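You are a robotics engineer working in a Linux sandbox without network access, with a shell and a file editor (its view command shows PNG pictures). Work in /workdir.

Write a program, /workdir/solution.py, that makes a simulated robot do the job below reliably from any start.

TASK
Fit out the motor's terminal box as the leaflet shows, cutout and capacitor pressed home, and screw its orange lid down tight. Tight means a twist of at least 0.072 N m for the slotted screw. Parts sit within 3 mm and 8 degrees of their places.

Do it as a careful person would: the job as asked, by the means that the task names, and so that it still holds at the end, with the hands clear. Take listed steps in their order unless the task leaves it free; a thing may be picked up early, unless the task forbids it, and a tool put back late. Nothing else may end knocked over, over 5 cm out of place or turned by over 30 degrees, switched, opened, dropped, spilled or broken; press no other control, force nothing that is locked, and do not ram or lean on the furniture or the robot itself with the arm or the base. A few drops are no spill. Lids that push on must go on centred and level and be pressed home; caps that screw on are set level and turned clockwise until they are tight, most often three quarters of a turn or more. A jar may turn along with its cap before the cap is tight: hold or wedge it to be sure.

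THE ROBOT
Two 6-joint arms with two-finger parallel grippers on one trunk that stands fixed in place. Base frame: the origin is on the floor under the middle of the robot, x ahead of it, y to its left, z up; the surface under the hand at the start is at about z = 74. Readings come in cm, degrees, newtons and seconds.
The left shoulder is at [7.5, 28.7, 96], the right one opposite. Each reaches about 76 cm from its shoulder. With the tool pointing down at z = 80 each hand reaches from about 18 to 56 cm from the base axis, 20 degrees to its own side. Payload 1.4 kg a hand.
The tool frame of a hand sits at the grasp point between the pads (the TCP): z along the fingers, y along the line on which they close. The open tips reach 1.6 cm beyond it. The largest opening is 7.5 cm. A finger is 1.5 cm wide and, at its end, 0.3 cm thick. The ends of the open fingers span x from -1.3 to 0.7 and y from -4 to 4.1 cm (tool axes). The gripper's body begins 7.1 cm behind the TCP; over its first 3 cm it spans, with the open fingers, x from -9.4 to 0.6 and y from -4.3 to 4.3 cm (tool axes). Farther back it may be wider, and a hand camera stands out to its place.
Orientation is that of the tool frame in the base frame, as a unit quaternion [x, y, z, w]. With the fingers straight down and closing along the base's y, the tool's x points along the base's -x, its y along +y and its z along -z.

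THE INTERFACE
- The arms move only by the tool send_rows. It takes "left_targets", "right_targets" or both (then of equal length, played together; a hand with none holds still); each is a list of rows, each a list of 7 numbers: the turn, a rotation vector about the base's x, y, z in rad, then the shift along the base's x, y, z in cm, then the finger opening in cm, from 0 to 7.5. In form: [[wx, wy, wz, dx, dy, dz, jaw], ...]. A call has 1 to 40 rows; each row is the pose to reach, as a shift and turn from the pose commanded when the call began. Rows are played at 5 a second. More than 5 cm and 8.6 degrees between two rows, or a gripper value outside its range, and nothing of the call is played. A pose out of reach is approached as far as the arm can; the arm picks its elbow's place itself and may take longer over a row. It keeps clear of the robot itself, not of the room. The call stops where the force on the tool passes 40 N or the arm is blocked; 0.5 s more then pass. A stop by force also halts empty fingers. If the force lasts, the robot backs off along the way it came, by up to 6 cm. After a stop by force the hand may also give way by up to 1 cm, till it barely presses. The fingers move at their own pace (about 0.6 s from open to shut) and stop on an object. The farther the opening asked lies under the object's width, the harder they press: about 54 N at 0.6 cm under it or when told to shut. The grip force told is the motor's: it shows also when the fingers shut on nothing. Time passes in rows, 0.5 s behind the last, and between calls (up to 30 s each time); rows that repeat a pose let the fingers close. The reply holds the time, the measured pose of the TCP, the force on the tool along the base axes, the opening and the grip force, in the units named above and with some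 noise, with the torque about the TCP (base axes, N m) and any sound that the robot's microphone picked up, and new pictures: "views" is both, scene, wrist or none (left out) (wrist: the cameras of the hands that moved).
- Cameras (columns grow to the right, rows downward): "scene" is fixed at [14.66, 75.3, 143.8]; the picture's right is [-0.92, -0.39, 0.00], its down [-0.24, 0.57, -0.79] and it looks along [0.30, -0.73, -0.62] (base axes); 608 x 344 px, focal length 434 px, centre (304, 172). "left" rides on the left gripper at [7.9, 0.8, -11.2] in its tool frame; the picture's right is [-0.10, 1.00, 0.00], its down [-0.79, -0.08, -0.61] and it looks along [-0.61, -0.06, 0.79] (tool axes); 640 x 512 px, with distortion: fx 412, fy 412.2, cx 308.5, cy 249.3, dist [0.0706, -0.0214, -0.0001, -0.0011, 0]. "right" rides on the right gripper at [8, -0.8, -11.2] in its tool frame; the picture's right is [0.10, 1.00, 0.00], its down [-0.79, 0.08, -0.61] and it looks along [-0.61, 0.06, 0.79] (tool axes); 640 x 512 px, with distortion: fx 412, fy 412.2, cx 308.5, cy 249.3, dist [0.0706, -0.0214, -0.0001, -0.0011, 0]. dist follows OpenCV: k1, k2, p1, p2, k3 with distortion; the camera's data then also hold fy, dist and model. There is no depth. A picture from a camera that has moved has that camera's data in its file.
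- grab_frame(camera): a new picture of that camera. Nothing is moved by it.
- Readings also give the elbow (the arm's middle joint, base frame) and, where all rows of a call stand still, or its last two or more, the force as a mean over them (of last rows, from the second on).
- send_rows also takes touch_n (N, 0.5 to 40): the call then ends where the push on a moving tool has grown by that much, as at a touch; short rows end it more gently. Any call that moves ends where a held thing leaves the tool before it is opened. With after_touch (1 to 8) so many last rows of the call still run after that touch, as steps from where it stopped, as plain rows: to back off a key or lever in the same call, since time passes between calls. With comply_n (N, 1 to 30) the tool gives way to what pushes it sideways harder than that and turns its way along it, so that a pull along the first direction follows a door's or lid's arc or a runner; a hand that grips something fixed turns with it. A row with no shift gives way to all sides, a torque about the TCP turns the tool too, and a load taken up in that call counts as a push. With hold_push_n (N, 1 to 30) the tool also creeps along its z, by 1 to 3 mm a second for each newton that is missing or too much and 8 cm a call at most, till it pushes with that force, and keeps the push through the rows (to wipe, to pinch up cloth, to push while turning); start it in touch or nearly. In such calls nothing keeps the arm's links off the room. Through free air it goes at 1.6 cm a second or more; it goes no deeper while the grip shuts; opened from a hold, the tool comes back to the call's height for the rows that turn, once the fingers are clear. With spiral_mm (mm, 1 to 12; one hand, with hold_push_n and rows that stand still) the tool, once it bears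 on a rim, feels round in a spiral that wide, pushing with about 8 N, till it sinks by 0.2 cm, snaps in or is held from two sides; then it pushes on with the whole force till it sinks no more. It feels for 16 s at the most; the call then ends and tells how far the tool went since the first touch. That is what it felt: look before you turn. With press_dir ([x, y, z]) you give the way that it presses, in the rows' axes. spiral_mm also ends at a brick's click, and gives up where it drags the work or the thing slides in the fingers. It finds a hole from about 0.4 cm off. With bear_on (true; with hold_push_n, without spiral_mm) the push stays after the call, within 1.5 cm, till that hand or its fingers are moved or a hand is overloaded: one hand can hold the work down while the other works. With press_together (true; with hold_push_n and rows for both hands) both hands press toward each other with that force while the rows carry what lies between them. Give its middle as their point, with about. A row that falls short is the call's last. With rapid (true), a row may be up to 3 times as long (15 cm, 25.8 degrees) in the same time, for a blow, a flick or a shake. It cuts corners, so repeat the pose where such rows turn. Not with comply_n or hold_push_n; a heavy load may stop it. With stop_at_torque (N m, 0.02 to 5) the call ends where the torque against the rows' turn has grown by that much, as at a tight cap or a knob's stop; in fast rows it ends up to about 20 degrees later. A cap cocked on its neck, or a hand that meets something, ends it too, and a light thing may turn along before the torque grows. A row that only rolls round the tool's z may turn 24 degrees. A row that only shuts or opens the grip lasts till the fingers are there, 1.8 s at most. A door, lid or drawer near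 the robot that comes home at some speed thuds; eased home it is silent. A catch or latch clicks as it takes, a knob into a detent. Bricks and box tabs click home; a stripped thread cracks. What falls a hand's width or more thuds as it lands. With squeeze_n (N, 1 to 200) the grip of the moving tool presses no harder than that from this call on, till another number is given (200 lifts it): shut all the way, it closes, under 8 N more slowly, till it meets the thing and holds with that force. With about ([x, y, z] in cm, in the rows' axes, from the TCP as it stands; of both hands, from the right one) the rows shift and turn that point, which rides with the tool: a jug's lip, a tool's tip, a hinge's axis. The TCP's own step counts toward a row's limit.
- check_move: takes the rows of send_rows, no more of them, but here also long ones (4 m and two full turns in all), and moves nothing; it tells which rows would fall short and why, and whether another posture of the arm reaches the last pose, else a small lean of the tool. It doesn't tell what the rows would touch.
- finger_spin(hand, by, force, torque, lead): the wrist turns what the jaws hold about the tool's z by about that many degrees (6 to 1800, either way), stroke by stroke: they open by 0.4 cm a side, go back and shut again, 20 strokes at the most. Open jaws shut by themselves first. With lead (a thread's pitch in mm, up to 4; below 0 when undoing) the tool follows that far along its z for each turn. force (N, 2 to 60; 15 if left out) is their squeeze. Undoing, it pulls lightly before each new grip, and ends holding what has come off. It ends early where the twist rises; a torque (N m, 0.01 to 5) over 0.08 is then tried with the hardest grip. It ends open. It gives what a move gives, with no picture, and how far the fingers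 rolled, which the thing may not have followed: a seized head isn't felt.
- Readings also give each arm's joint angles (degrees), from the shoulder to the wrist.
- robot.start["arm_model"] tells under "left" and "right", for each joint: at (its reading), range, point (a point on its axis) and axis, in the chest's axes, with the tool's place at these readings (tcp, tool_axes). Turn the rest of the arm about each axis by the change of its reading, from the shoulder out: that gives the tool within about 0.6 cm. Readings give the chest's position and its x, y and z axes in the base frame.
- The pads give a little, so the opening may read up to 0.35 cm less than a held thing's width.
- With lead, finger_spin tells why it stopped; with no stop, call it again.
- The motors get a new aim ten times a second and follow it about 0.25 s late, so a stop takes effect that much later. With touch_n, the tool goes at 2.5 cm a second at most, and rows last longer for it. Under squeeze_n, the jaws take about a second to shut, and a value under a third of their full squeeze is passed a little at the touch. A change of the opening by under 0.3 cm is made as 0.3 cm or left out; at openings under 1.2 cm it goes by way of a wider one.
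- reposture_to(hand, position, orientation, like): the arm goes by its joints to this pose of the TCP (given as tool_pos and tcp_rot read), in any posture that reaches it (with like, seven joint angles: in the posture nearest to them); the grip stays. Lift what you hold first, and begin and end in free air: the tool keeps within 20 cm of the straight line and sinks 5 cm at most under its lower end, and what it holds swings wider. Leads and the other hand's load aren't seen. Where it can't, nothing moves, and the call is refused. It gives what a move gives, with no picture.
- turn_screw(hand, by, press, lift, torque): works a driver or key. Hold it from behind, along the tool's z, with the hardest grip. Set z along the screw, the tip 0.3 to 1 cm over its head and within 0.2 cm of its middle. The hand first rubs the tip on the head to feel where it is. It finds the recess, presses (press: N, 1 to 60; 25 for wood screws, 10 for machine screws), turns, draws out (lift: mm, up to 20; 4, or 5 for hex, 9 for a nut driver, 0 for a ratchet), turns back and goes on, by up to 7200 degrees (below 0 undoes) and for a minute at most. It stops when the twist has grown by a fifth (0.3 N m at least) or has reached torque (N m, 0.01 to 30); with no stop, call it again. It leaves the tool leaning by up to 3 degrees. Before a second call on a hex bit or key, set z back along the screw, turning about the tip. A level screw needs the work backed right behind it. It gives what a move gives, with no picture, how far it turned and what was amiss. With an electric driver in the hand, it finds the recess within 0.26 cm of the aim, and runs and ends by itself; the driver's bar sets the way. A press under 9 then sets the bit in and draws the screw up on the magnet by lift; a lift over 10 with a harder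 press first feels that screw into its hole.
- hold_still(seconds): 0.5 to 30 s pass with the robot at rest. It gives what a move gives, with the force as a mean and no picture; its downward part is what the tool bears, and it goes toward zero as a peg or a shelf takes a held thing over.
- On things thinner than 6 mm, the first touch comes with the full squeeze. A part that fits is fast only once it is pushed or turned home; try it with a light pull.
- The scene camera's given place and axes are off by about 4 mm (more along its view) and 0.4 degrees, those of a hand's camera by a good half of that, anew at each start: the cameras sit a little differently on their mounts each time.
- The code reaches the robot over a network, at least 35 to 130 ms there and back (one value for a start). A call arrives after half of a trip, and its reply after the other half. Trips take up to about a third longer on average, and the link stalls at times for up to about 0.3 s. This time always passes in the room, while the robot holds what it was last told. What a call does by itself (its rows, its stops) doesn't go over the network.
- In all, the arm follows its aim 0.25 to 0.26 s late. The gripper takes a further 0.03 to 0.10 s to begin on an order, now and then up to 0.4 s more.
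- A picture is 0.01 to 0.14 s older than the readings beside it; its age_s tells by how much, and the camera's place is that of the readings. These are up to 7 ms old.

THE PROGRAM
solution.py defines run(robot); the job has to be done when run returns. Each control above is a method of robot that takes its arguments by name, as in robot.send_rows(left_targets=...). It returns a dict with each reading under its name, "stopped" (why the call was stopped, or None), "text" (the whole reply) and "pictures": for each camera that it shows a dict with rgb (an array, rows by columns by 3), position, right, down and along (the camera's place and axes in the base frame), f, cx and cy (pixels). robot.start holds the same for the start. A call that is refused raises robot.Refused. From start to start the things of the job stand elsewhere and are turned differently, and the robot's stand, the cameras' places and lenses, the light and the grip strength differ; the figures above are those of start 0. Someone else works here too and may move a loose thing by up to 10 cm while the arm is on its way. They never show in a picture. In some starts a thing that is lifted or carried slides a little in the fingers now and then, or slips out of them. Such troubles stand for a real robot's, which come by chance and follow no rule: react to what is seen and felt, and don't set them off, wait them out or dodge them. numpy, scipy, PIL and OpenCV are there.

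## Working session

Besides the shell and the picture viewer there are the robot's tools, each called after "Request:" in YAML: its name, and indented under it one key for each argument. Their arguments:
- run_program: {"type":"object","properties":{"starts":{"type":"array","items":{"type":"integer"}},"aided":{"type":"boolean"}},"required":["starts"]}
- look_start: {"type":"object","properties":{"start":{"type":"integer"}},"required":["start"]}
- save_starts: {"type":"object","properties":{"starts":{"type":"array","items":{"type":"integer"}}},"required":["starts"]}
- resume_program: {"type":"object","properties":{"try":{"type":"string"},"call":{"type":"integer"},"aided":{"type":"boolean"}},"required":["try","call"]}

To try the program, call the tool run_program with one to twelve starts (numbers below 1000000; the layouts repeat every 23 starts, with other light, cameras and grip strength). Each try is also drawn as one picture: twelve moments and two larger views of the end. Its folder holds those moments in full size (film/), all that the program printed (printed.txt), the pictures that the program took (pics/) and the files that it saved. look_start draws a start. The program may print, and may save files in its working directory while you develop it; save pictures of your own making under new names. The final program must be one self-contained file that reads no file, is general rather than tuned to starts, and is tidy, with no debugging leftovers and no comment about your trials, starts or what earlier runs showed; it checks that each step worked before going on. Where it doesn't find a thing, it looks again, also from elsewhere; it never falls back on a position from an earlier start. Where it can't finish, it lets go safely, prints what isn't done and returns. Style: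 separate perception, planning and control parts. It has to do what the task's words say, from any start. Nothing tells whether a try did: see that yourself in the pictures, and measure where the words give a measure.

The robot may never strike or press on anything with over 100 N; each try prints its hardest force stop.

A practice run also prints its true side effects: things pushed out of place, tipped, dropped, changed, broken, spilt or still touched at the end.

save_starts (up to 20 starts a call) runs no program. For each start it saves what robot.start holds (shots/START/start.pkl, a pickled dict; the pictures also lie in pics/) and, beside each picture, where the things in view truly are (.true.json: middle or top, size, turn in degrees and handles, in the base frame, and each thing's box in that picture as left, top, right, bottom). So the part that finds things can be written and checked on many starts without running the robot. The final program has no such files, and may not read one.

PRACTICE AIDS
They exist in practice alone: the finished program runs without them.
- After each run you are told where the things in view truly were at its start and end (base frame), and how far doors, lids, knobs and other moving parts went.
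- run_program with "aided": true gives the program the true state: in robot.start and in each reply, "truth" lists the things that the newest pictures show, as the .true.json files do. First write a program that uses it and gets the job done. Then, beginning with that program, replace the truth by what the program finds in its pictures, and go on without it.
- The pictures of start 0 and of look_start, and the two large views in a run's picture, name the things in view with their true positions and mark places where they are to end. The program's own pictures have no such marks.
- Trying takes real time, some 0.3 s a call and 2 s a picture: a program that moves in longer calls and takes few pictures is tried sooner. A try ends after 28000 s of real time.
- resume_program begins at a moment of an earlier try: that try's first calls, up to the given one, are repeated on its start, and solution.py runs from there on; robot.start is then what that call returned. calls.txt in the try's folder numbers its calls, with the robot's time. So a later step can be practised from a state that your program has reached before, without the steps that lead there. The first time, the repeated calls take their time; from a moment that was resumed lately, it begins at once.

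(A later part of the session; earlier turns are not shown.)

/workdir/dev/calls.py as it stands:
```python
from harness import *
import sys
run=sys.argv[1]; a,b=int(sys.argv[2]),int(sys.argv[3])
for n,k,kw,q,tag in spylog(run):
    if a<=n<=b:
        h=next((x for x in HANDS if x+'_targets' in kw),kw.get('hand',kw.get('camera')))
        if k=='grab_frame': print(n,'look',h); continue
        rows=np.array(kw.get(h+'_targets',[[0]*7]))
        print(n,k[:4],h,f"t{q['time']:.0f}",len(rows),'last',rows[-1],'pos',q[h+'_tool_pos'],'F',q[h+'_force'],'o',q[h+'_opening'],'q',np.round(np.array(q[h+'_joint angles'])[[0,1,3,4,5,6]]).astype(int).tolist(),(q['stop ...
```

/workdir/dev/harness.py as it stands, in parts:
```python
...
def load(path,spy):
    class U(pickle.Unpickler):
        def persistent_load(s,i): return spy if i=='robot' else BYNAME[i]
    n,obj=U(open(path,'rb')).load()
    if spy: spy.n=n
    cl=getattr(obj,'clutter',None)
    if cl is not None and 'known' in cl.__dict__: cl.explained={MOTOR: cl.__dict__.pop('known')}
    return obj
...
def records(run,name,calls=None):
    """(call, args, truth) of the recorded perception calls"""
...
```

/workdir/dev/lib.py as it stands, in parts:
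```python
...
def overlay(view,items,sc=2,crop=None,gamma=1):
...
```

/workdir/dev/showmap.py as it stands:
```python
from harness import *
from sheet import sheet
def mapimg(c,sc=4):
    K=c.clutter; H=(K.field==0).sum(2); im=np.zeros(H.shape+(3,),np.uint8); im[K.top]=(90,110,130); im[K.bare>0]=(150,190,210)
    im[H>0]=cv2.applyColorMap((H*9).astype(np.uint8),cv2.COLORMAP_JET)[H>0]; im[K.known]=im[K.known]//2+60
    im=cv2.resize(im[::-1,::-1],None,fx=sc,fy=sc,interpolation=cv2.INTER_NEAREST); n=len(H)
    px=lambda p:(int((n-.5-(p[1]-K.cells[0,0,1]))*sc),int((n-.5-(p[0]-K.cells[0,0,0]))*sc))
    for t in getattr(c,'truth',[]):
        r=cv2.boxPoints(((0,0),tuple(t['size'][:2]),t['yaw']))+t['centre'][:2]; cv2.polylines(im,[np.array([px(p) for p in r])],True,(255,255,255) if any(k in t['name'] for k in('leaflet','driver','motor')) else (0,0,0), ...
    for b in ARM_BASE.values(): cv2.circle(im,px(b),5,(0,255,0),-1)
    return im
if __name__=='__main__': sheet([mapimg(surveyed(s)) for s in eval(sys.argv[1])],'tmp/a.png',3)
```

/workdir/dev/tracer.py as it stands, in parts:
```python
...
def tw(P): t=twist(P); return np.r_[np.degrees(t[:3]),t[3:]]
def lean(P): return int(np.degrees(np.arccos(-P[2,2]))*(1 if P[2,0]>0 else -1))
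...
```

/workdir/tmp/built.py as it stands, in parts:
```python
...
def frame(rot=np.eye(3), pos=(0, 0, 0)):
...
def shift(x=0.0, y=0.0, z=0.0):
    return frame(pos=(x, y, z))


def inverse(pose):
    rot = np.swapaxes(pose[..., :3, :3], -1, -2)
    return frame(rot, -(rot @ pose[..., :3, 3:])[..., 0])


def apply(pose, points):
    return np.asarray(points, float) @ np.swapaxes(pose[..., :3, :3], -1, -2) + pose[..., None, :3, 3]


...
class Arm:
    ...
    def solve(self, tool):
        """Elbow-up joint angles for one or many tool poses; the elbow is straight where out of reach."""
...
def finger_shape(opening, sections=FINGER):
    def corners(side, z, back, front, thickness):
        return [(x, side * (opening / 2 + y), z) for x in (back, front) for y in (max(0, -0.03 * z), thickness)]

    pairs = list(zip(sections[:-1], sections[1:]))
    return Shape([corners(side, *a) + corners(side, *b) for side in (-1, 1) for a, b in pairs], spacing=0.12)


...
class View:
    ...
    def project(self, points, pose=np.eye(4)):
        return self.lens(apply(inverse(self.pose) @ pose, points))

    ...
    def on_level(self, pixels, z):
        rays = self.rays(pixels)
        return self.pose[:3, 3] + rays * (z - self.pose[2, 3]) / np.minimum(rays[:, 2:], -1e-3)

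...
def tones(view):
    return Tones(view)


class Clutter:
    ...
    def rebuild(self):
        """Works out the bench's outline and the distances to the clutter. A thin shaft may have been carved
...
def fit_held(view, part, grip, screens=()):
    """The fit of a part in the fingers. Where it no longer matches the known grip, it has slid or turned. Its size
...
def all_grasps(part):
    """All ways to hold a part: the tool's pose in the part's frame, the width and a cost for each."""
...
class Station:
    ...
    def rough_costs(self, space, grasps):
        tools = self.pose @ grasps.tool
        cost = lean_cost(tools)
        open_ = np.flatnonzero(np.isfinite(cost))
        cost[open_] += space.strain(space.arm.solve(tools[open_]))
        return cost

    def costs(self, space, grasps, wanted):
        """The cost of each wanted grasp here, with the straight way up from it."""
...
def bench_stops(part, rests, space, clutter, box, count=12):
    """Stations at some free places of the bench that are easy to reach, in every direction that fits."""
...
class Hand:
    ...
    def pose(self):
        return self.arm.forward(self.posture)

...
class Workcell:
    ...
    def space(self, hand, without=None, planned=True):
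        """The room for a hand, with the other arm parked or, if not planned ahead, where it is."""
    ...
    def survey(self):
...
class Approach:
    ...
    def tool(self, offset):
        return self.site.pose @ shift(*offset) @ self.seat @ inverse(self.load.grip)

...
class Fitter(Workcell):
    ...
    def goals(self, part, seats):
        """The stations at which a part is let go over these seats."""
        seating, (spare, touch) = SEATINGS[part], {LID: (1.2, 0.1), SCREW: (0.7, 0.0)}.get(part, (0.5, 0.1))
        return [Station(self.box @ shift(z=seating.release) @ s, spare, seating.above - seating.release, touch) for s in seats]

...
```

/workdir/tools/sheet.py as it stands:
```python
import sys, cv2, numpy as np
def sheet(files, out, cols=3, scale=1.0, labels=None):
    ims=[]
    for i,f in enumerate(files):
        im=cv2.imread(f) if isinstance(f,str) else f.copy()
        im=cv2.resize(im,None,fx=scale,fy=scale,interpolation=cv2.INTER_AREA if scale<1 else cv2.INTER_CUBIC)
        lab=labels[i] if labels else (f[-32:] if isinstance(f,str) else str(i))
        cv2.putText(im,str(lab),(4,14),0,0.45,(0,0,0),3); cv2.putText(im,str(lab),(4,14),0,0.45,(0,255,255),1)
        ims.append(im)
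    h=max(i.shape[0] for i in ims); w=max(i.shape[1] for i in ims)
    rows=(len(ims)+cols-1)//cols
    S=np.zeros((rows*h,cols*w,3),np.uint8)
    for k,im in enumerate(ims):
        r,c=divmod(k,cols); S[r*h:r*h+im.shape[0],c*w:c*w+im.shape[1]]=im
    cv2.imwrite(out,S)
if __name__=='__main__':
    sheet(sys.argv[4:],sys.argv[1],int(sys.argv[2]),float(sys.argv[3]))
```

```bash
cd /workdir/dev; grep -B5 -A3 "TROUBLE the \(fingers do not\|term\|lid\)" ../runs/063_start35/log.txt | grep -v "Trying\|CHECK" | cut -c1-170; cd ../runs; ls 063_start35/*trouble* 063_start36/*trouble* 063_start42/*trouble* | tr '\n' ' '; python ../tools/sheet.py ../tmp/a.png 4 0.7 063_start35/{78,256,261}_trouble.jpg 063_start36/78_trouble.jpg 063_start42/{181,231}_trouble.jpg $(ls 063_start35/4??_trouble.jpg | head -2)
```

```text
[65 t=134] ===== fit the terminal block
[67 t=152] PLAN terminal block [59.24 14.89] rest 0 score 0.90 left stop [50.39 31.97] lean -20 cost 9.4 ASKEW tilt -0 yaw 44 o 5.0 true ([59.5, 14.8, 74.7], 0, -143.0)
 again [ 0.23 -0.12 -0.16 -0.21]
picked terminal block left w3.8 lean -20/-20 cost 9.4 [ 0.1 -0.   1.3] [ 0.1 -0.   1.3] 1.54
[78 t=174] TROUBLE the terminal block is not in the fingers as it should be
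[83 t=181] put down [50.5  32.03]
[86 t=187] PLAN terminal block [49.1  31.84] rest 0 score 1.00 left final lean -15 cost 8.0  true ([49.5, 31.9, 74.7], 0, 179.0)
 again [-0.17  0.37 -0.11 -0.1 ]
--
[244 t=430] seated [-0.09 -0.09 -0.9  -0.07  0.02  0.04] [(0.0, -6.2, -1.0, 0, 0.0)]
[244 t=430] ===== put the lid on
[247 t=436] PLAN lid [ 52.43 -21.6 ] rest 0 score 0.98 right final lean -35 cost 10.7  true ([52.6, -21.6, 75.7], 0, 103.0)
 again [-0.09  0.01  0.07  0.01]
[256 t=447] TROUBLE the lid is not in the fingers as it should be
[261 t=458] TROUBLE the lid is not in the fingers as it should be
[266 t=465] put down [36.62 14.82]
[269 t=472] PLAN lid [36.39 14.72] rest 0 score 1.00 left final lean -35 cost 10.1  true ([36.7, 14.3, 75.7], 0, 89.0)
 again [-0.4  -0.04 -0.47  0.06]
--
picked screw left w0.92 lean 1/1 cost 14.2 [ 0.06 -0.    1.28] [0.03 0.04 1.03] 0.78
[411 t=750] put down [32.32  7.85]
[413 t=753] PLAN screw [32.01  7.84] rest 0 score 1.00 right final lean -21 cost 10.1  true ([32.8, 8.5, 74.3], 80, 111.0)
 again [-0.27 -0.36 -0.13 -0.84]
  tips None
[420 t=777] TROUBLE the fingers do not get around the screw
[424 t=784] PLAN screw [32.57  8.3 ] rest 0 score 1.00 right final lean -21 cost 10.1  true ([32.8, 8.5, 74.3], 80, 111.0)
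 again [ 0.45 -0.04 -0.27 -0.59]
  tips [0.55 0.15 1.01]
  tips [-0.26  0.04  1.33]
  tips None
[432 t=803] TROUBLE the fingers do not get around the screw
[437 t=812] PLAN screw [32.17  8.67] rest 0 score 1.00 right final lean -21 cost 10.1  true ([32.8, 8.5, 74.3], 80, 111.0)
 again [ 0.16 -0.15  0.37 -0.31]
  tips None
[442 t=824] TROUBLE the fingers do not get around the screw
[446 t=831] PLAN screw [32.14  8.72] rest 0 score 1.00 right final lean -21 cost 10.1  true ([32.8, 8.5, 74.3], 80, 111.0)
 again [-0.33 -0.17  0.49 -0.2 ]
063_start35/256_trouble.jpg 063_start35/261_trouble.jpg 063_start35/420_trouble.jpg 063_start35/432_trouble.jpg 063_start35/442_trouble.jpg 063_start35/544_trouble.jpg 063_start35/612_trouble.jpg 063_start35/647_trouble.jpg 063_start35/667_trouble.jpg 063_start35/709_trouble.jpg 063_start35/78_trouble.jpg 063_start36/78_trouble.jpg 063_start42/181_trouble.jpg 063_start42/231_trouble.jpg 063_start42/309_trouble.jpg 063_start42/403_trouble.jpg 063_start42/496_trouble.jpg 063_start42/590_trouble.jpg 063_start42/685_trouble.jpg 063_start42/781_trouble.jpg 063_start42/875_trouble.jpg 063_start42/929_trouble.jpg 063_start42/970_trouble.jpg 
```

View /workdir/tmp/a.png

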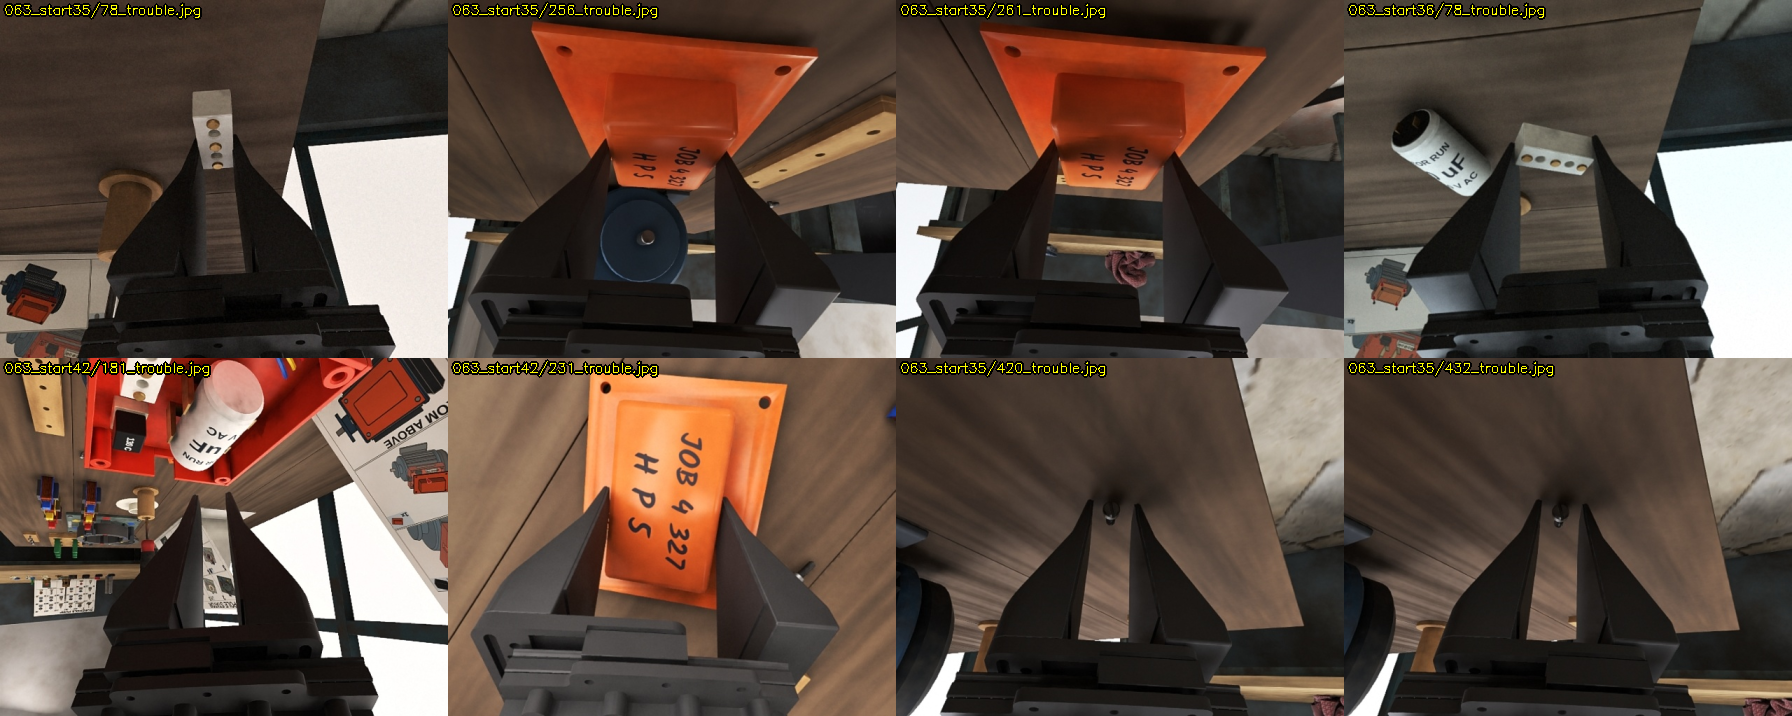

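```bash
cd /workdir/dev; cat > t8.py <<'EOF'
from tracer import *
from sheet import sheet
ims=[]
for n,a,t in records('063_start35','fit_held',{256,261}):
    v,part,grip,scr=a; f=fit_held(*a); print(n,v.opening,f.share,f.count,tw(inverse(grip)@inverse(v.tool)@f.pose),[(x['centre'],x['tilt']) for x in t if 'lid' in x['name']],grip[:3,3],lean(v.tool))
    ims.append(overlay(v,[(part.shape,v.tool@grip),(part.shape,f.pose)],1))
for n,a,t in records('063_start35','find_at_fingertips',{420,432,442}):
    v,th=a; 
    level = apply(v.tool, finger_shape(v.opening).points)[:, 2].min()
    height = th.part.rests[th.rest][2, 3] + level - TABLE_Z
    start = frame(th.pose[:3, :3], v.on_level(v.project(th.pose[None, :3, 3]), height)[0])
    u=v.project(start[None,:3,3])[0]; ims.append(overlay(v,[(SCREW.shape,start)],4,(*u,120,120),.5))
    g=(tones(v).grey*255).astype(np.uint8)[int(u[1])-60:int(u[1])+60,int(u[0])-60:int(u[0])+60]; ims.append(cv2.cvtColor(cv2.resize(g,None,fx=4,fy=4),cv2.COLOR_GRAY2BGR))
sheet(ims,'/workdir/tmp/a.png',4)
EOF
python t8.py; sed -n '/^def cover_score/,/^$/p' ../src/35_finding.py; sed -n '/^def cover_score/,/^def /p' ../src/3[05]*.py | head -30
```

```text
256 5.61 0.2967032967032967 54 [ 2.07  4.37  1.13 -0.05  0.6  -0.78] [([52.3, -21.7, 75.7], 0)] [-0.42 -0.    3.05] -35
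261 5.61 0.31891891891891894 59 [ 0.13  1.85 -0.09 -0.06  0.72 -0.97] [([36.3, 13.4, 76.6], 2)] [-0.42 -0.    3.05] -34
def cover_score(view, shape, pose, region, reach):
    """How well the shape, moved by up to reach pixels, fills a region and no more; and the moved pose."""
    flat = view.project(shape.points, pose)
    ring = int(np.clip(np.sqrt(np.ptp(flat, axis=0).prod()) / 8, 2, 8))
    corner = np.floor(flat.min(0)).astype(int) - ring - 1
    size = np.ceil(flat.max(0)).astype(int) + ring + 2 - corner
    if size.max() > 600:
        return -1.0, pose
    mask = np.zeros(size[::-1], np.uint8)
    for solid in shape.solids:
        fill_hull(mask, view.project(solid, pose) - corner)
    template = 2 * mask.astype(np.float32) - grown(mask, ring)
    offset = np.float32([[1, 0, reach - corner[0]], [0, 1, reach - corner[1]]])
    window = cv2.warpAffine(region, offset, tuple(int(s) for s in size + 2 * reach), flags=cv2.INTER_NEAREST)
    _, score, _, at = cv2.minMaxLoc(cv2.matchTemplate(window, template, cv2.TM_CCORR))
    here = view.project(pose[None, :3, 3])
    before, after = view.on_level(np.vstack([here, here + np.array(at) - reach]), pose[2, 3])
    return score / np.abs(template).sum(), frame(pose[:3, :3], pose[:3, 3] + after - before)
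def cover_score(view, shape, pose, region, reach):
    """How well the shape, moved by up to reach pixels, fills a region and no more; and the moved pose."""
    flat = view.project(shape.points, pose)
    ring = int(np.clip(np.sqrt(np.ptp(flat, axis=0).prod()) / 8, 2, 8))
    corner = np.floor(flat.min(0)).astype(int) - ring - 1
    size = np.ceil(flat.max(0)).astype(int) + ring + 2 - corner
    if size.max() > 600:
        return -1.0, pose
    mask = np.zeros(size[::-1], np.uint8)
    for solid in shape.solids:
        fill_hull(mask, view.project(solid, pose) - corner)
    template = 2 * mask.astype(np.float32) - grown(mask, ring)
    offset = np.float32([[1, 0, reach - corner[0]], [0, 1, reach - corner[1]]])
    window = cv2.warpAffine(region, offset, tuple(int(s) for s in size + 2 * reach), flags=cv2.INTER_NEAREST)
    _, score, _, at = cv2.minMaxLoc(cv2.matchTemplate(window, template, cv2.TM_CCORR))
    here = view.project(pose[None, :3, 3])
    before, after = view.on_level(np.vstack([here, here + np.array(at) - reach]), pose[2, 3])
    return score / np.abs(template).sum(), frame(pose[:3, :3], pose[:3, 3] + after - before)
```

View /workdir/tmp/a.png

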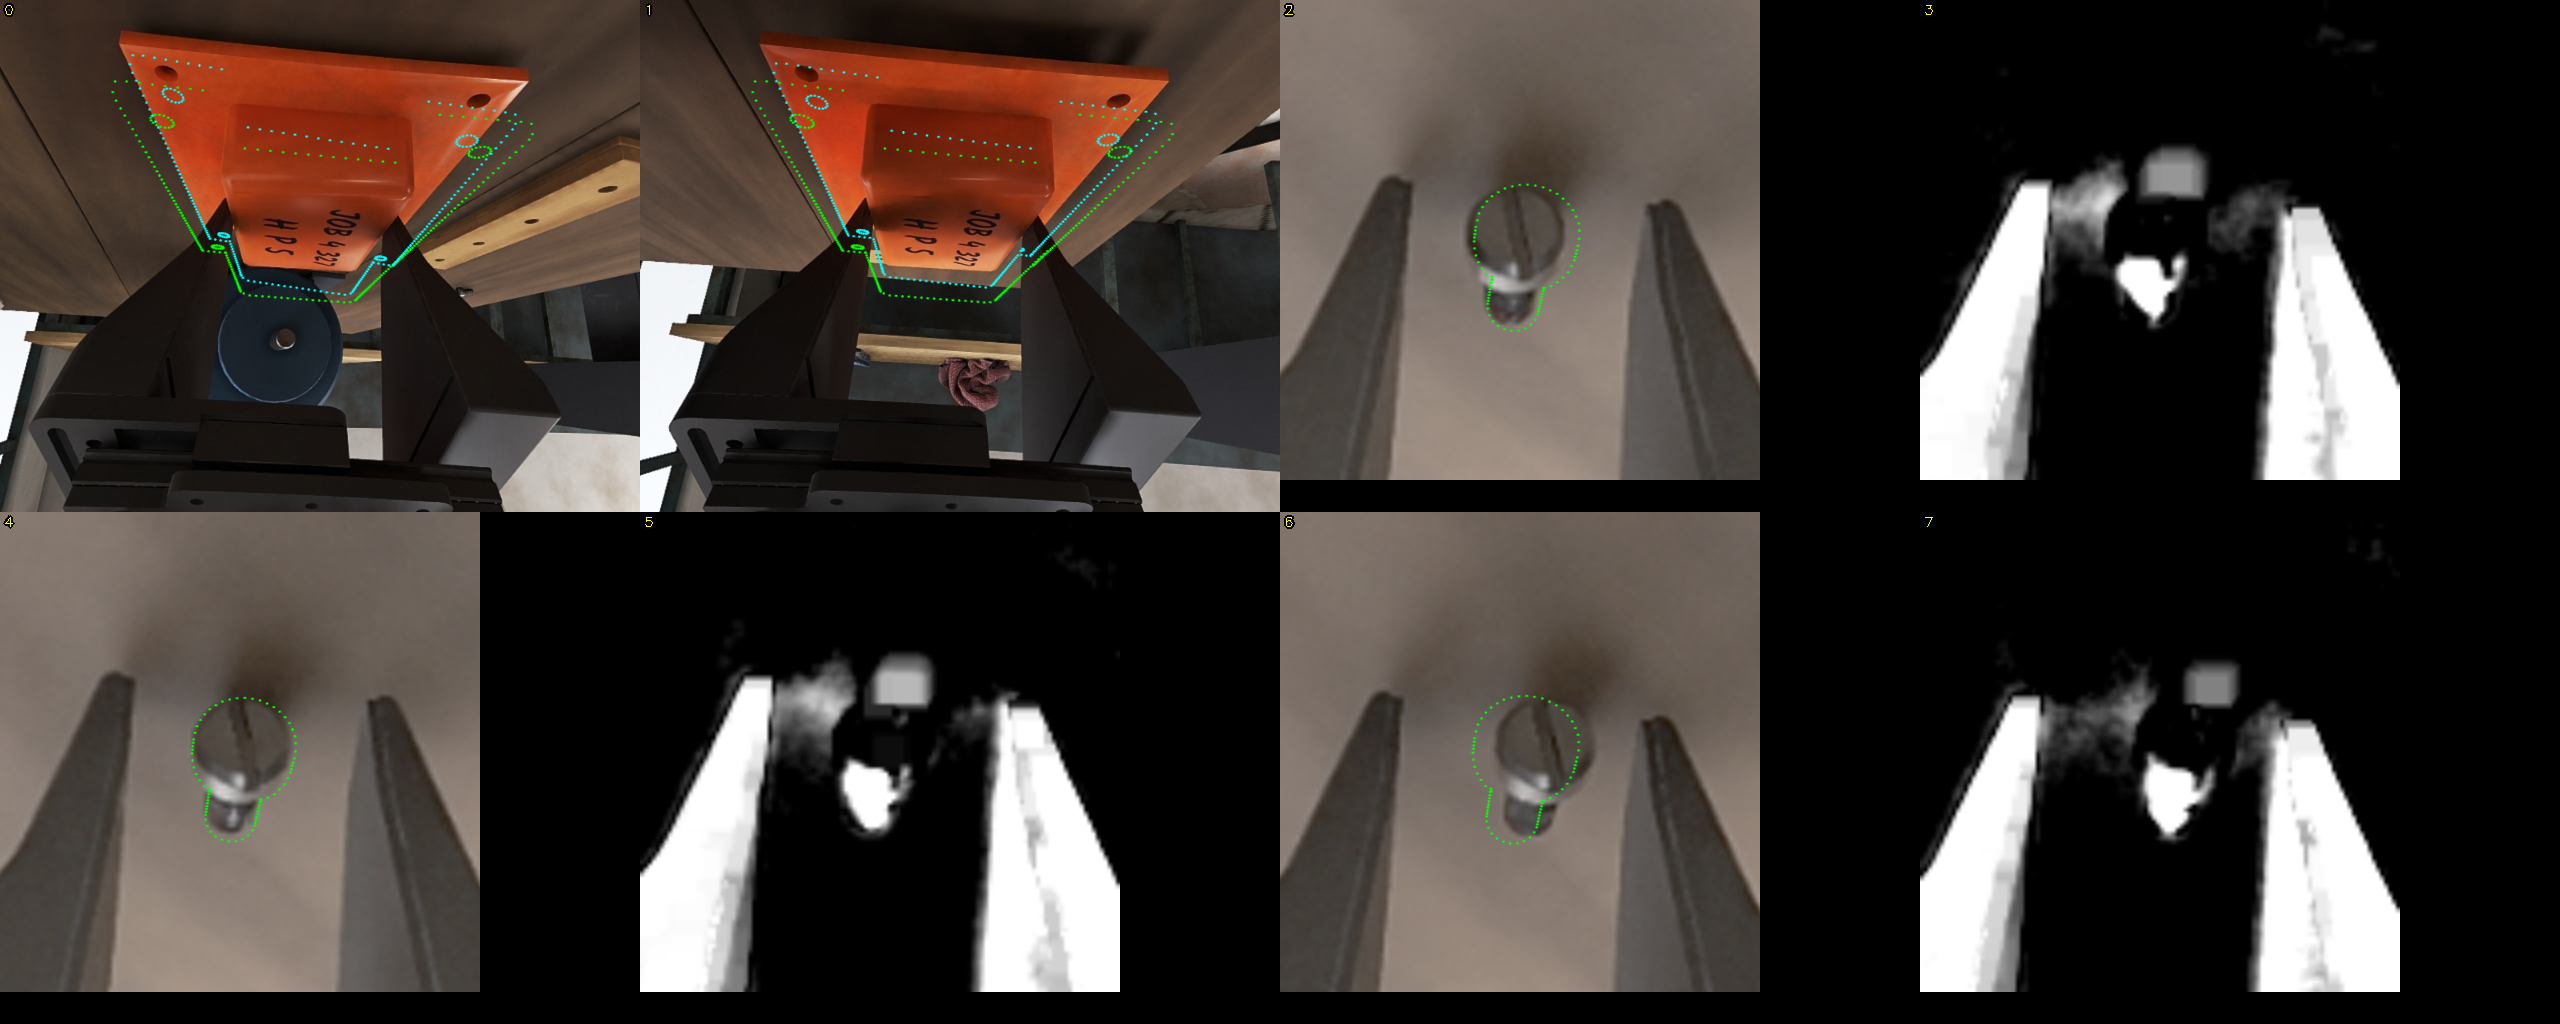

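```bash
cd /workdir/dev; awk '/fit the capacitor/{f=1} f' ../runs/063_start42/log.txt | grep -v " aim \|bear\|CHECK\|Trying\| again" | head -32 | cut -c1-200; python calls.py 063_start42 172 184 | cut -c1-170; cat plantest.py
```

```text
[143 t=252] ===== fit the capacitor
[145 t=257] PLAN capacitor [52.49 31.85] rest 0 score 1.13 left final lean -32 cost 12.9  true ([52.9, 31.8, 75.5], 0, 31.0)
picked capacitor left w2.9 lean -32/-32 cost 12.9 [ 0.15 -0.    0.85] [ 0.12 -0.01  0.93] 2.89
  grip change [-0. -0. -0.] [-0.03 -0.01  0.08] goal
[168 t=285] seated [-0.05 -0.6  -0.76  0.02 -0.04 -0.04] [(0.8, 0.0, -0.4, 22, -1.0)]
  [180 t=299.6] heard: snap | stopped in row 3 (left hand): the arm was blocked (hand on something outside); the commanded pose is now the measured one
[181 t=300] TROUBLE stopped in row 3 (left hand): the arm was blocked (hand on something outside); the commanded pose is now the measured one
[183 t=303] pressed True
[183 t=303] ===== fit the grommet
[186 t=309] PLAN grommet [43.99 -4.53] rest 0 score 1.02 right final lean -35 cost 9.8  true ([44.3, -4.2, 74.9], 0, 113.0)
picked grommet right w1.4 lean -35/-35 cost 9.8 [ 0.06 -0.    1.13] [0.17 0.   1.  ] 1.29
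  grip change [-0. -0.  0.] [ 0.11  0.   -0.13] goal
[217 t=358] seated [-0.42 -1.01 -0.9  -0.02  0.03  0.08] [(0.0, -6.2, -1.0, 0, -180.0)]
[217 t=358] ===== put the lid on
[220 t=365] PLAN lid [ 65.15 -17.65] rest 0 score 0.94 right stop [ 61.45 -26.96] lean 27 cost 6.9 ASKEW tilt -13 yaw 12 o 7.5 true ([65.3, -17.5, 75.7], 0, 114.0)
picked lid right w5.72 lean 27/27 cost 6.9 [-0.86  0.47  2.85] [-0.8  -0.    2.72] 5.85
[231 t=378] TROUBLE the lid is not in the fingers as it should be
[236 t=384] put down [ 62.38 -26.91]
[238 t=386] PLAN lid [ 62.81 -26.86] rest 0 score 1.00 right stop [ 61.45 -26.96] lean 20 cost 2.4 ASKEW tilt -5 yaw 0 o 6.9 true ([63.0, -26.9, 75.7], 0, 117.0)
picked lid right w5.72 lean 20/20 cost 2.4 [0.44 0.13 2.84] [ 0.46 -0.    2.8 ] 5.66
[254 t=405] put down [ 61.52 -27.06]
[256 t=407] PLAN lid [ 61.57 -26.83] rest 0 score 1.00 right stop [ 61.45 -26.96] lean 35 cost 2.0 ASKEW tilt 0 yaw 0 o 6.9 true ([61.8, -26.9, 75.7], 0, 120.0)
picked lid right w5.72 lean 35/35 cost 2.0 [-1.39 -0.01  2.06] [-1.39 -0.    2.06] 5.66
[272 t=425] put down [ 61.58 -26.98]
[274 t=427] PLAN lid [ 61.67 -26.77] rest 0 score 1.00 right stop [ 61.45 -26.96] lean 35 cost 2.0 ASKEW tilt -1 yaw -0 o 6.9 true ([61.8, -26.9, 75.7], 0, 120.0)
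picked lid right w5.72 lean 35/35 cost 2.0 [-1.39  0.02  2.06] [-1.39 -0.    2.06] 5.66
[291 t=447] put down [ 61.5  -27.01]
[293 t=449] PLAN lid [ 61.55 -26.77] rest 0 score 1.00 right stop [ 61.45 -26.96] lean 20 cost 2.0 ASKEW tilt -3 yaw -2 o 6.9 true ([61.7, -26.9, 75.7], 0, 120.0)
picked lid right w5.72 lean 20/20 cost 2.0 [-0.66  0.08  2.81] [-0.65 -0.    2.79] 5.73
[309 t=468] put down [ 61.56 -26.88]
[309 t=468] TROUBLE the lid does not get any nearer to its place
[313 t=472] PLAN lid [ 61.63 -26.79] rest 0 score 1.00 right stop [ 61.45 -26.96] lean 30 cost 2.1 ASKEW tilt -1 yaw -1 o 6.9 true ([61.8, -26.9, 75.7], 0, 120.0)
172 send left t290 1 last [-0.    0.    0.    0.04 -0.03  0.15  1.4 ] pos [56.22, 5.86, 91.68] F [-6.1, 1.1, -0.6] o 1.4 q [21, 47, 58, 44, 66, -31]  
173 send left t291 3 last [ 0.    0.   -0.    0.01 -0.   -1.15  1.4 ] pos [56.35, 5.87, 90.9] F [2.8, -0.5, 0.9] o 1.4 q [21, 47, 60, 42, 66, -31]  
174 send left t292 3 last [ 0.04  0.08  0.01 -1.3   0.79 -2.44  1.4 ] pos [56.21, 5.86, 90.75] F [1.7, -1.0, 5.2] o 1.4 q [21, 47, 60, 42, 66, -30]  
175 send left t293 3 last [ 0.03  0.06  0.01 -1.06  0.63 -1.73  1.4 ] pos [56.22, 5.96, 90.66] F [0.3, -0.1, 7.8] o 1.4 q [21, 47, 60, 42, 66, -30]  
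176 send left t294 3 last [ 0.03  0.06  0.   -1.13  0.65 -1.63  1.4 ] pos [56.17, 6.01, 90.6] F [0.8, -0.3, 10.2] o 1.4 q [21, 47, 59, 42, 66, -30]  
177 send left t296 3 last [ 0.03  0.06  0.   -1.18  0.67 -1.54  1.4 ] pos [56.02, 5.99, 90.47] F [-0.5, 1.3, 12.5] o 1.4 q [21, 47, 60, 42, 66, -30]  
178 send left t297 3 last [ 0.03  0.06  0.   -1.24  0.7  -1.44  1.4 ] pos [55.97, 6.08, 90.38] F [-0.5, 0.0, 15.9] o 1.4 q [21, 47, 60, 43, 66, -30]  
179 send left t298 3 last [ 0.03  0.06  0.   -1.28  0.71 -1.33  1.4 ] pos [55.96, 6.16, 90.28] F [-0.2, 0.7, 18.8] o 1.44 q [21, 47, 59, 43, 66, -30]  
180 send left t300 3 last [ 0.04  0.06  0.   -1.32  0.73 -1.23  1.4 ] pos [56.39, 5.58, 90.98] F [1.5, -0.6, 0.9] o 1.4 q [21, 47, 59, 42, 65, -30] stopped in row 3 (left
181 repo left t300 1 last [0 0 0 0 0 0 0] pos [56.47, 5.55, 91.04] F [3.5, -1.1, 1.7] o 1.4 q [21, 47, 60, 41, 65, -30]  
182 send left t301 1 last [ 0.02  0.    0.   -0.16  0.22 -0.21  1.4 ] pos [56.45, 5.59, 91.0] F [0.0, -0.9, 0.3] o 1.4 q [21, 47, 59, 41, 66, -30]  
183 send left t303 4 last [-0.   -0.    0.   -0.01  0.    3.    1.4 ] pos [56.18, 5.81, 93.57] F [-2.1, 0.6, -0.3] o 1.4 q [21, 47, 53, 49, 66, -30]  
184 send left t308 20 last [  1.09  -0.29  -1.38 -14.2  -10.43 -13.59   7.5 ] pos [42.15, -4.65, 80.38] F [0.7, -1.2, 1.9] o 7.49 q [55, 58, 64, 56, 110, -91]  
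from harness import *
lean=lambda P:int(np.degrees(np.arccos(-P[2,2]))*(1 if P[2,0]>0 else -1))
def describe(th,mv):
    T=th.pose@mv.tool; s=f"{mv.hand[0]}{'' if mv.final else '*'}{lean(T)} c{mv.cost:.0f}"
    if mv.askew:
        y0=(th.pose@inverse(mv.grip))[:3,1]; s+=f' ASKEW tilt{np.degrees(np.arcsin(T[2,1])):.0f} yaw{wrap(heading(T[:3,1])-heading(y0)):.0f} o{mv.opening:.1f} z{apply(mv.grip,th.part.holds[0][2][:1])[0,2]:.2f}'
    return s
if __name__=='__main__':
  for s in eval(sys.argv[1]):
    c=surveyed(s); c.__class__=Job; c.clutter.rebuild(); out=[]; t0=time.time(); H=[frame(pos=h+LID_PLATE*Z) for h in HOLES]; holes=list(H)
    for th in sorted(c.loose,key=lambda t:PARTS.index(t.part)):
        part=th.part; seats=[h@t for h in holes for t in SCREW.seats] if part is SCREW else part.seats; tag=part.name.split()[-1][:3]
        mv=c.plan(th,c.goals(part,seats))
        if mv is None: out.append(tag+f':NONE{th.pose[:2,3].round()}')
        elif mv.askew or mv.cost>19 or part is SCREW: out.append(f"{tag}:"+describe(th,mv))
        c.loose.remove(th)
        if part is SCREW: holes.pop(0)
        else: c.placed.append((part,part.seats[0]))
        if part in (CUTOUT,CAPACITOR):
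            opening, sunk = (1.4, 0.25) if part is CAPACITOR else (0.0, 0.0)
            top = part.seats[0][:3, 3] + (part.high - sunk) * Z; pl=c.placed.pop()
            if plan_press([c.space(h) for h in c.usable], c.box @ shift(*top), HARDEST_PRESS, opening) is None: out.append(tag+':NOPRESS')
            c.placed.append(pl)
    st=[plan_strokes([c.space(h) for h in c.usable],(c.box@h)[:3,3]) for h in H]
    print(s,f'{time.time()-t0:.0f}s',' | '.join(out),'strokes',[p and f'{p[0][0]}{5*len(p[1])-5}/{lean(p[1][0])}' for p in st],flush=True)
```

```bash
cd /workdir/dev; cat > t8.py <<'EOF'
from plantest import *
c=load('/workdir/runs/063_start42/s4.ck',None); c.clutter.rebuild()
th=[t for t in c.loose if t.part is LID][0]; g=all_grasps(LID)
for h in c.usable:
    sp=c.space(h,th); print(h.name,np.degrees(h.arm.offsets),h.arm.base)
    for goal in c.goals(LID,LID.seats)[:1]:
        T=goal.pose@g.tool; cost=goal.costs(sp,g,np.ones(len(g.cost),bool)); rough=goal.rough_costs(sp,g)
        print(np.isfinite(rough).sum(),np.isfinite(cost).sum(),cost.min())
        for k in np.argsort(rough)[:60:6]:
            print('  ',lean(T[k]),f'{rough[k]:.1f} {cost[k]:.1f}',np.degrees(sp.arm.solve(T[k])).round(),np.degrees(sp.arm.solve(shift(z=3)@T[k])).round(),g.tool[k][:3,3])
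EOF
python t8.py
```

```text
left [ 0.62 -0.25 -0.38 -2.17 -0.45 -1.37] [ 4.8  29.76 96.14]
71 40 1.3743016876011258
   40 1.2 1.6 [-10.  61.  44.  66. -39. 103.] [-10.  62.  36.  74. -39. 103.] [0.   1.59 2.48]
   45 1.3 1.4 [-10.  60.  48.  61. -44. 105.] [-10.  60.  42.  68. -44. 105.] [0.   0.71 2.61]
   35 1.5 3.8 [-12.  63.  37.  71. -34. 105.] [-12.  67.  23.  82. -34. 105.] [0.   0.57 2.72]
   50 1.6 1.7 [ -9.  60.  52.  57. -49. 105.] [ -9.  59.  47.  63. -49. 105.] [0.   0.77 2.54]
   55 1.9 inf [ -9.  60.  55.  52. -54. 105.] [ -9.  59.  51.  58. -54. 105.] [0.   0.82 2.47]
   60 2.3 inf [ -6.  61.  57.  51. -59. 103.] [ -6.  59.  54.  56. -59. 103.] [0.   2.37 2.4 ]
   65 2.7 inf [ -6.  61.  60.  46. -64. 104.] [ -6.  59.  58.  50. -64. 104.] [0.   2.41 2.32]
   60 3.3 inf [-10.  60.  59.  43. -58. 111.] [-10.  58.  56.  48. -58. 111.] [ 0.   -1.22  2.41]
   -50 4.8 inf [-14.  61.  35.  68. -48. -69.] [-14.  68.  14.  82. -48. -69.] [0.   2.27 2.54]
   -50 5.1 inf [-16.  62.  33.  67. -48. -66.] [-16.  68.  14.  80. -48. -66.] [0.   0.77 2.54]
right [-0.67 -0.35 -0.08 -0.01  1.84 -0.87] [  5.89 -30.33  96.01]
16 12 6.11937443186222
   -55 5.6 inf [24. 63. 37. 51. 48. 52.] [24. 67. 21. 62. 48. 52.] [ 0.   -2.08  1.94]
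   -60 6.3 7.3 [26. 63. 40. 40. 51. 46.] [26. 64. 30. 48. 51. 46.] [0.   0.92 1.89]
   -65 7.2 7.2 [22. 56. 56. 30. 57. 46.] [22. 55. 51. 36. 57. 46.] [ 0.   -2.08  1.84]
   149 inf inf [ 40. 115.  14. 211. -22. -46.] [ 40. 112.  14. 213. -22. -46.] [0.   2.   1.03]
   99 inf inf [ 47. 101.  14. 169. -42.  -9.] [ 47.  98.  14. 171. -42.  -9.] [0.   2.48 1.73]
   129 inf inf [ 44. 110.  14. 197. -34. -34.] [ 44. 108.  14. 199. -34. -34.] [0.   2.27 1.26]
   80 inf inf [ 48.  94.  14. 149. -41.   9.] [ 48.  91.  14. 151. -41.   9.] [0.   2.48 2.07]
   30 inf inf [ 45.  78.  14. 110. -21.  41.] [ 45.  76.  14. 112. -21.  41.] [0.   2.   2.77]
   -60 inf inf [  44.   81.   14.  135.  -38. -153.] [  44.   79.   14.  138.  -38. -153.] [0.   0.58 1.89]
   -30 inf inf [  39.   74.   14.  112.  -23. -133.] [  39.   72.   14.  115.  -23. -133.] [0.   0.51 2.18]
```

```bash
cd /workdir/dev; cat > t8.py <<'EOF'
from showmap import *
c=load('/workdir/runs/063_start42/s4.ck',None); c.clutter.rebuild()
th=[t for t in c.loose if t.part is LID][0]
c.truth=load('/workdir/runs/063_start42/survey.ck',None).truth
st=bench_stops(LID,[0],c.space(c.usable[0],th),c.clutter,c.box)
print(sorted({tuple(s.pose[:2,3].round()) for s in st}),len(st),[(t.part.name,t.pose[:2,3].round()) for t in c.loose])
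cv2.imwrite('/workdir/tmp/m.png',mapimg(c))
EOF
python t8.py; python ../tools/sheet.py ../tmp/a.png 2 1 ../tmp/m.png ../runs/063_start42/film/05*.png
```

```text
[(np.float64(53.0), np.float64(25.0)), (np.float64(59.0), np.float64(-17.0)), (np.float64(61.0), np.float64(-27.0)), (np.float64(65.0), np.float64(-21.0)), (np.float64(65.0), np.float64(-13.0)), (np.float64(69.0), np.float64(-29.0)), (np.float64(73.0), np.float64(-23.0)), (np.float64(77.0), np.float64(-17.0)), (np.float64(79.0), np.float64(-29.0)), (np.float64(83.0), np.float64(-23.0)), (np.float64(87.0), np.float64(-31.0)), (np.float64(89.0), np.float64(-19.0))] 140 [('screw', array([39., -5.])), ('screw', array([44., 13.])), ('screw', array([38., -9.])), ('screw', array([ 50., -28.])), ('lid', array([ 65., -17.]))]
```

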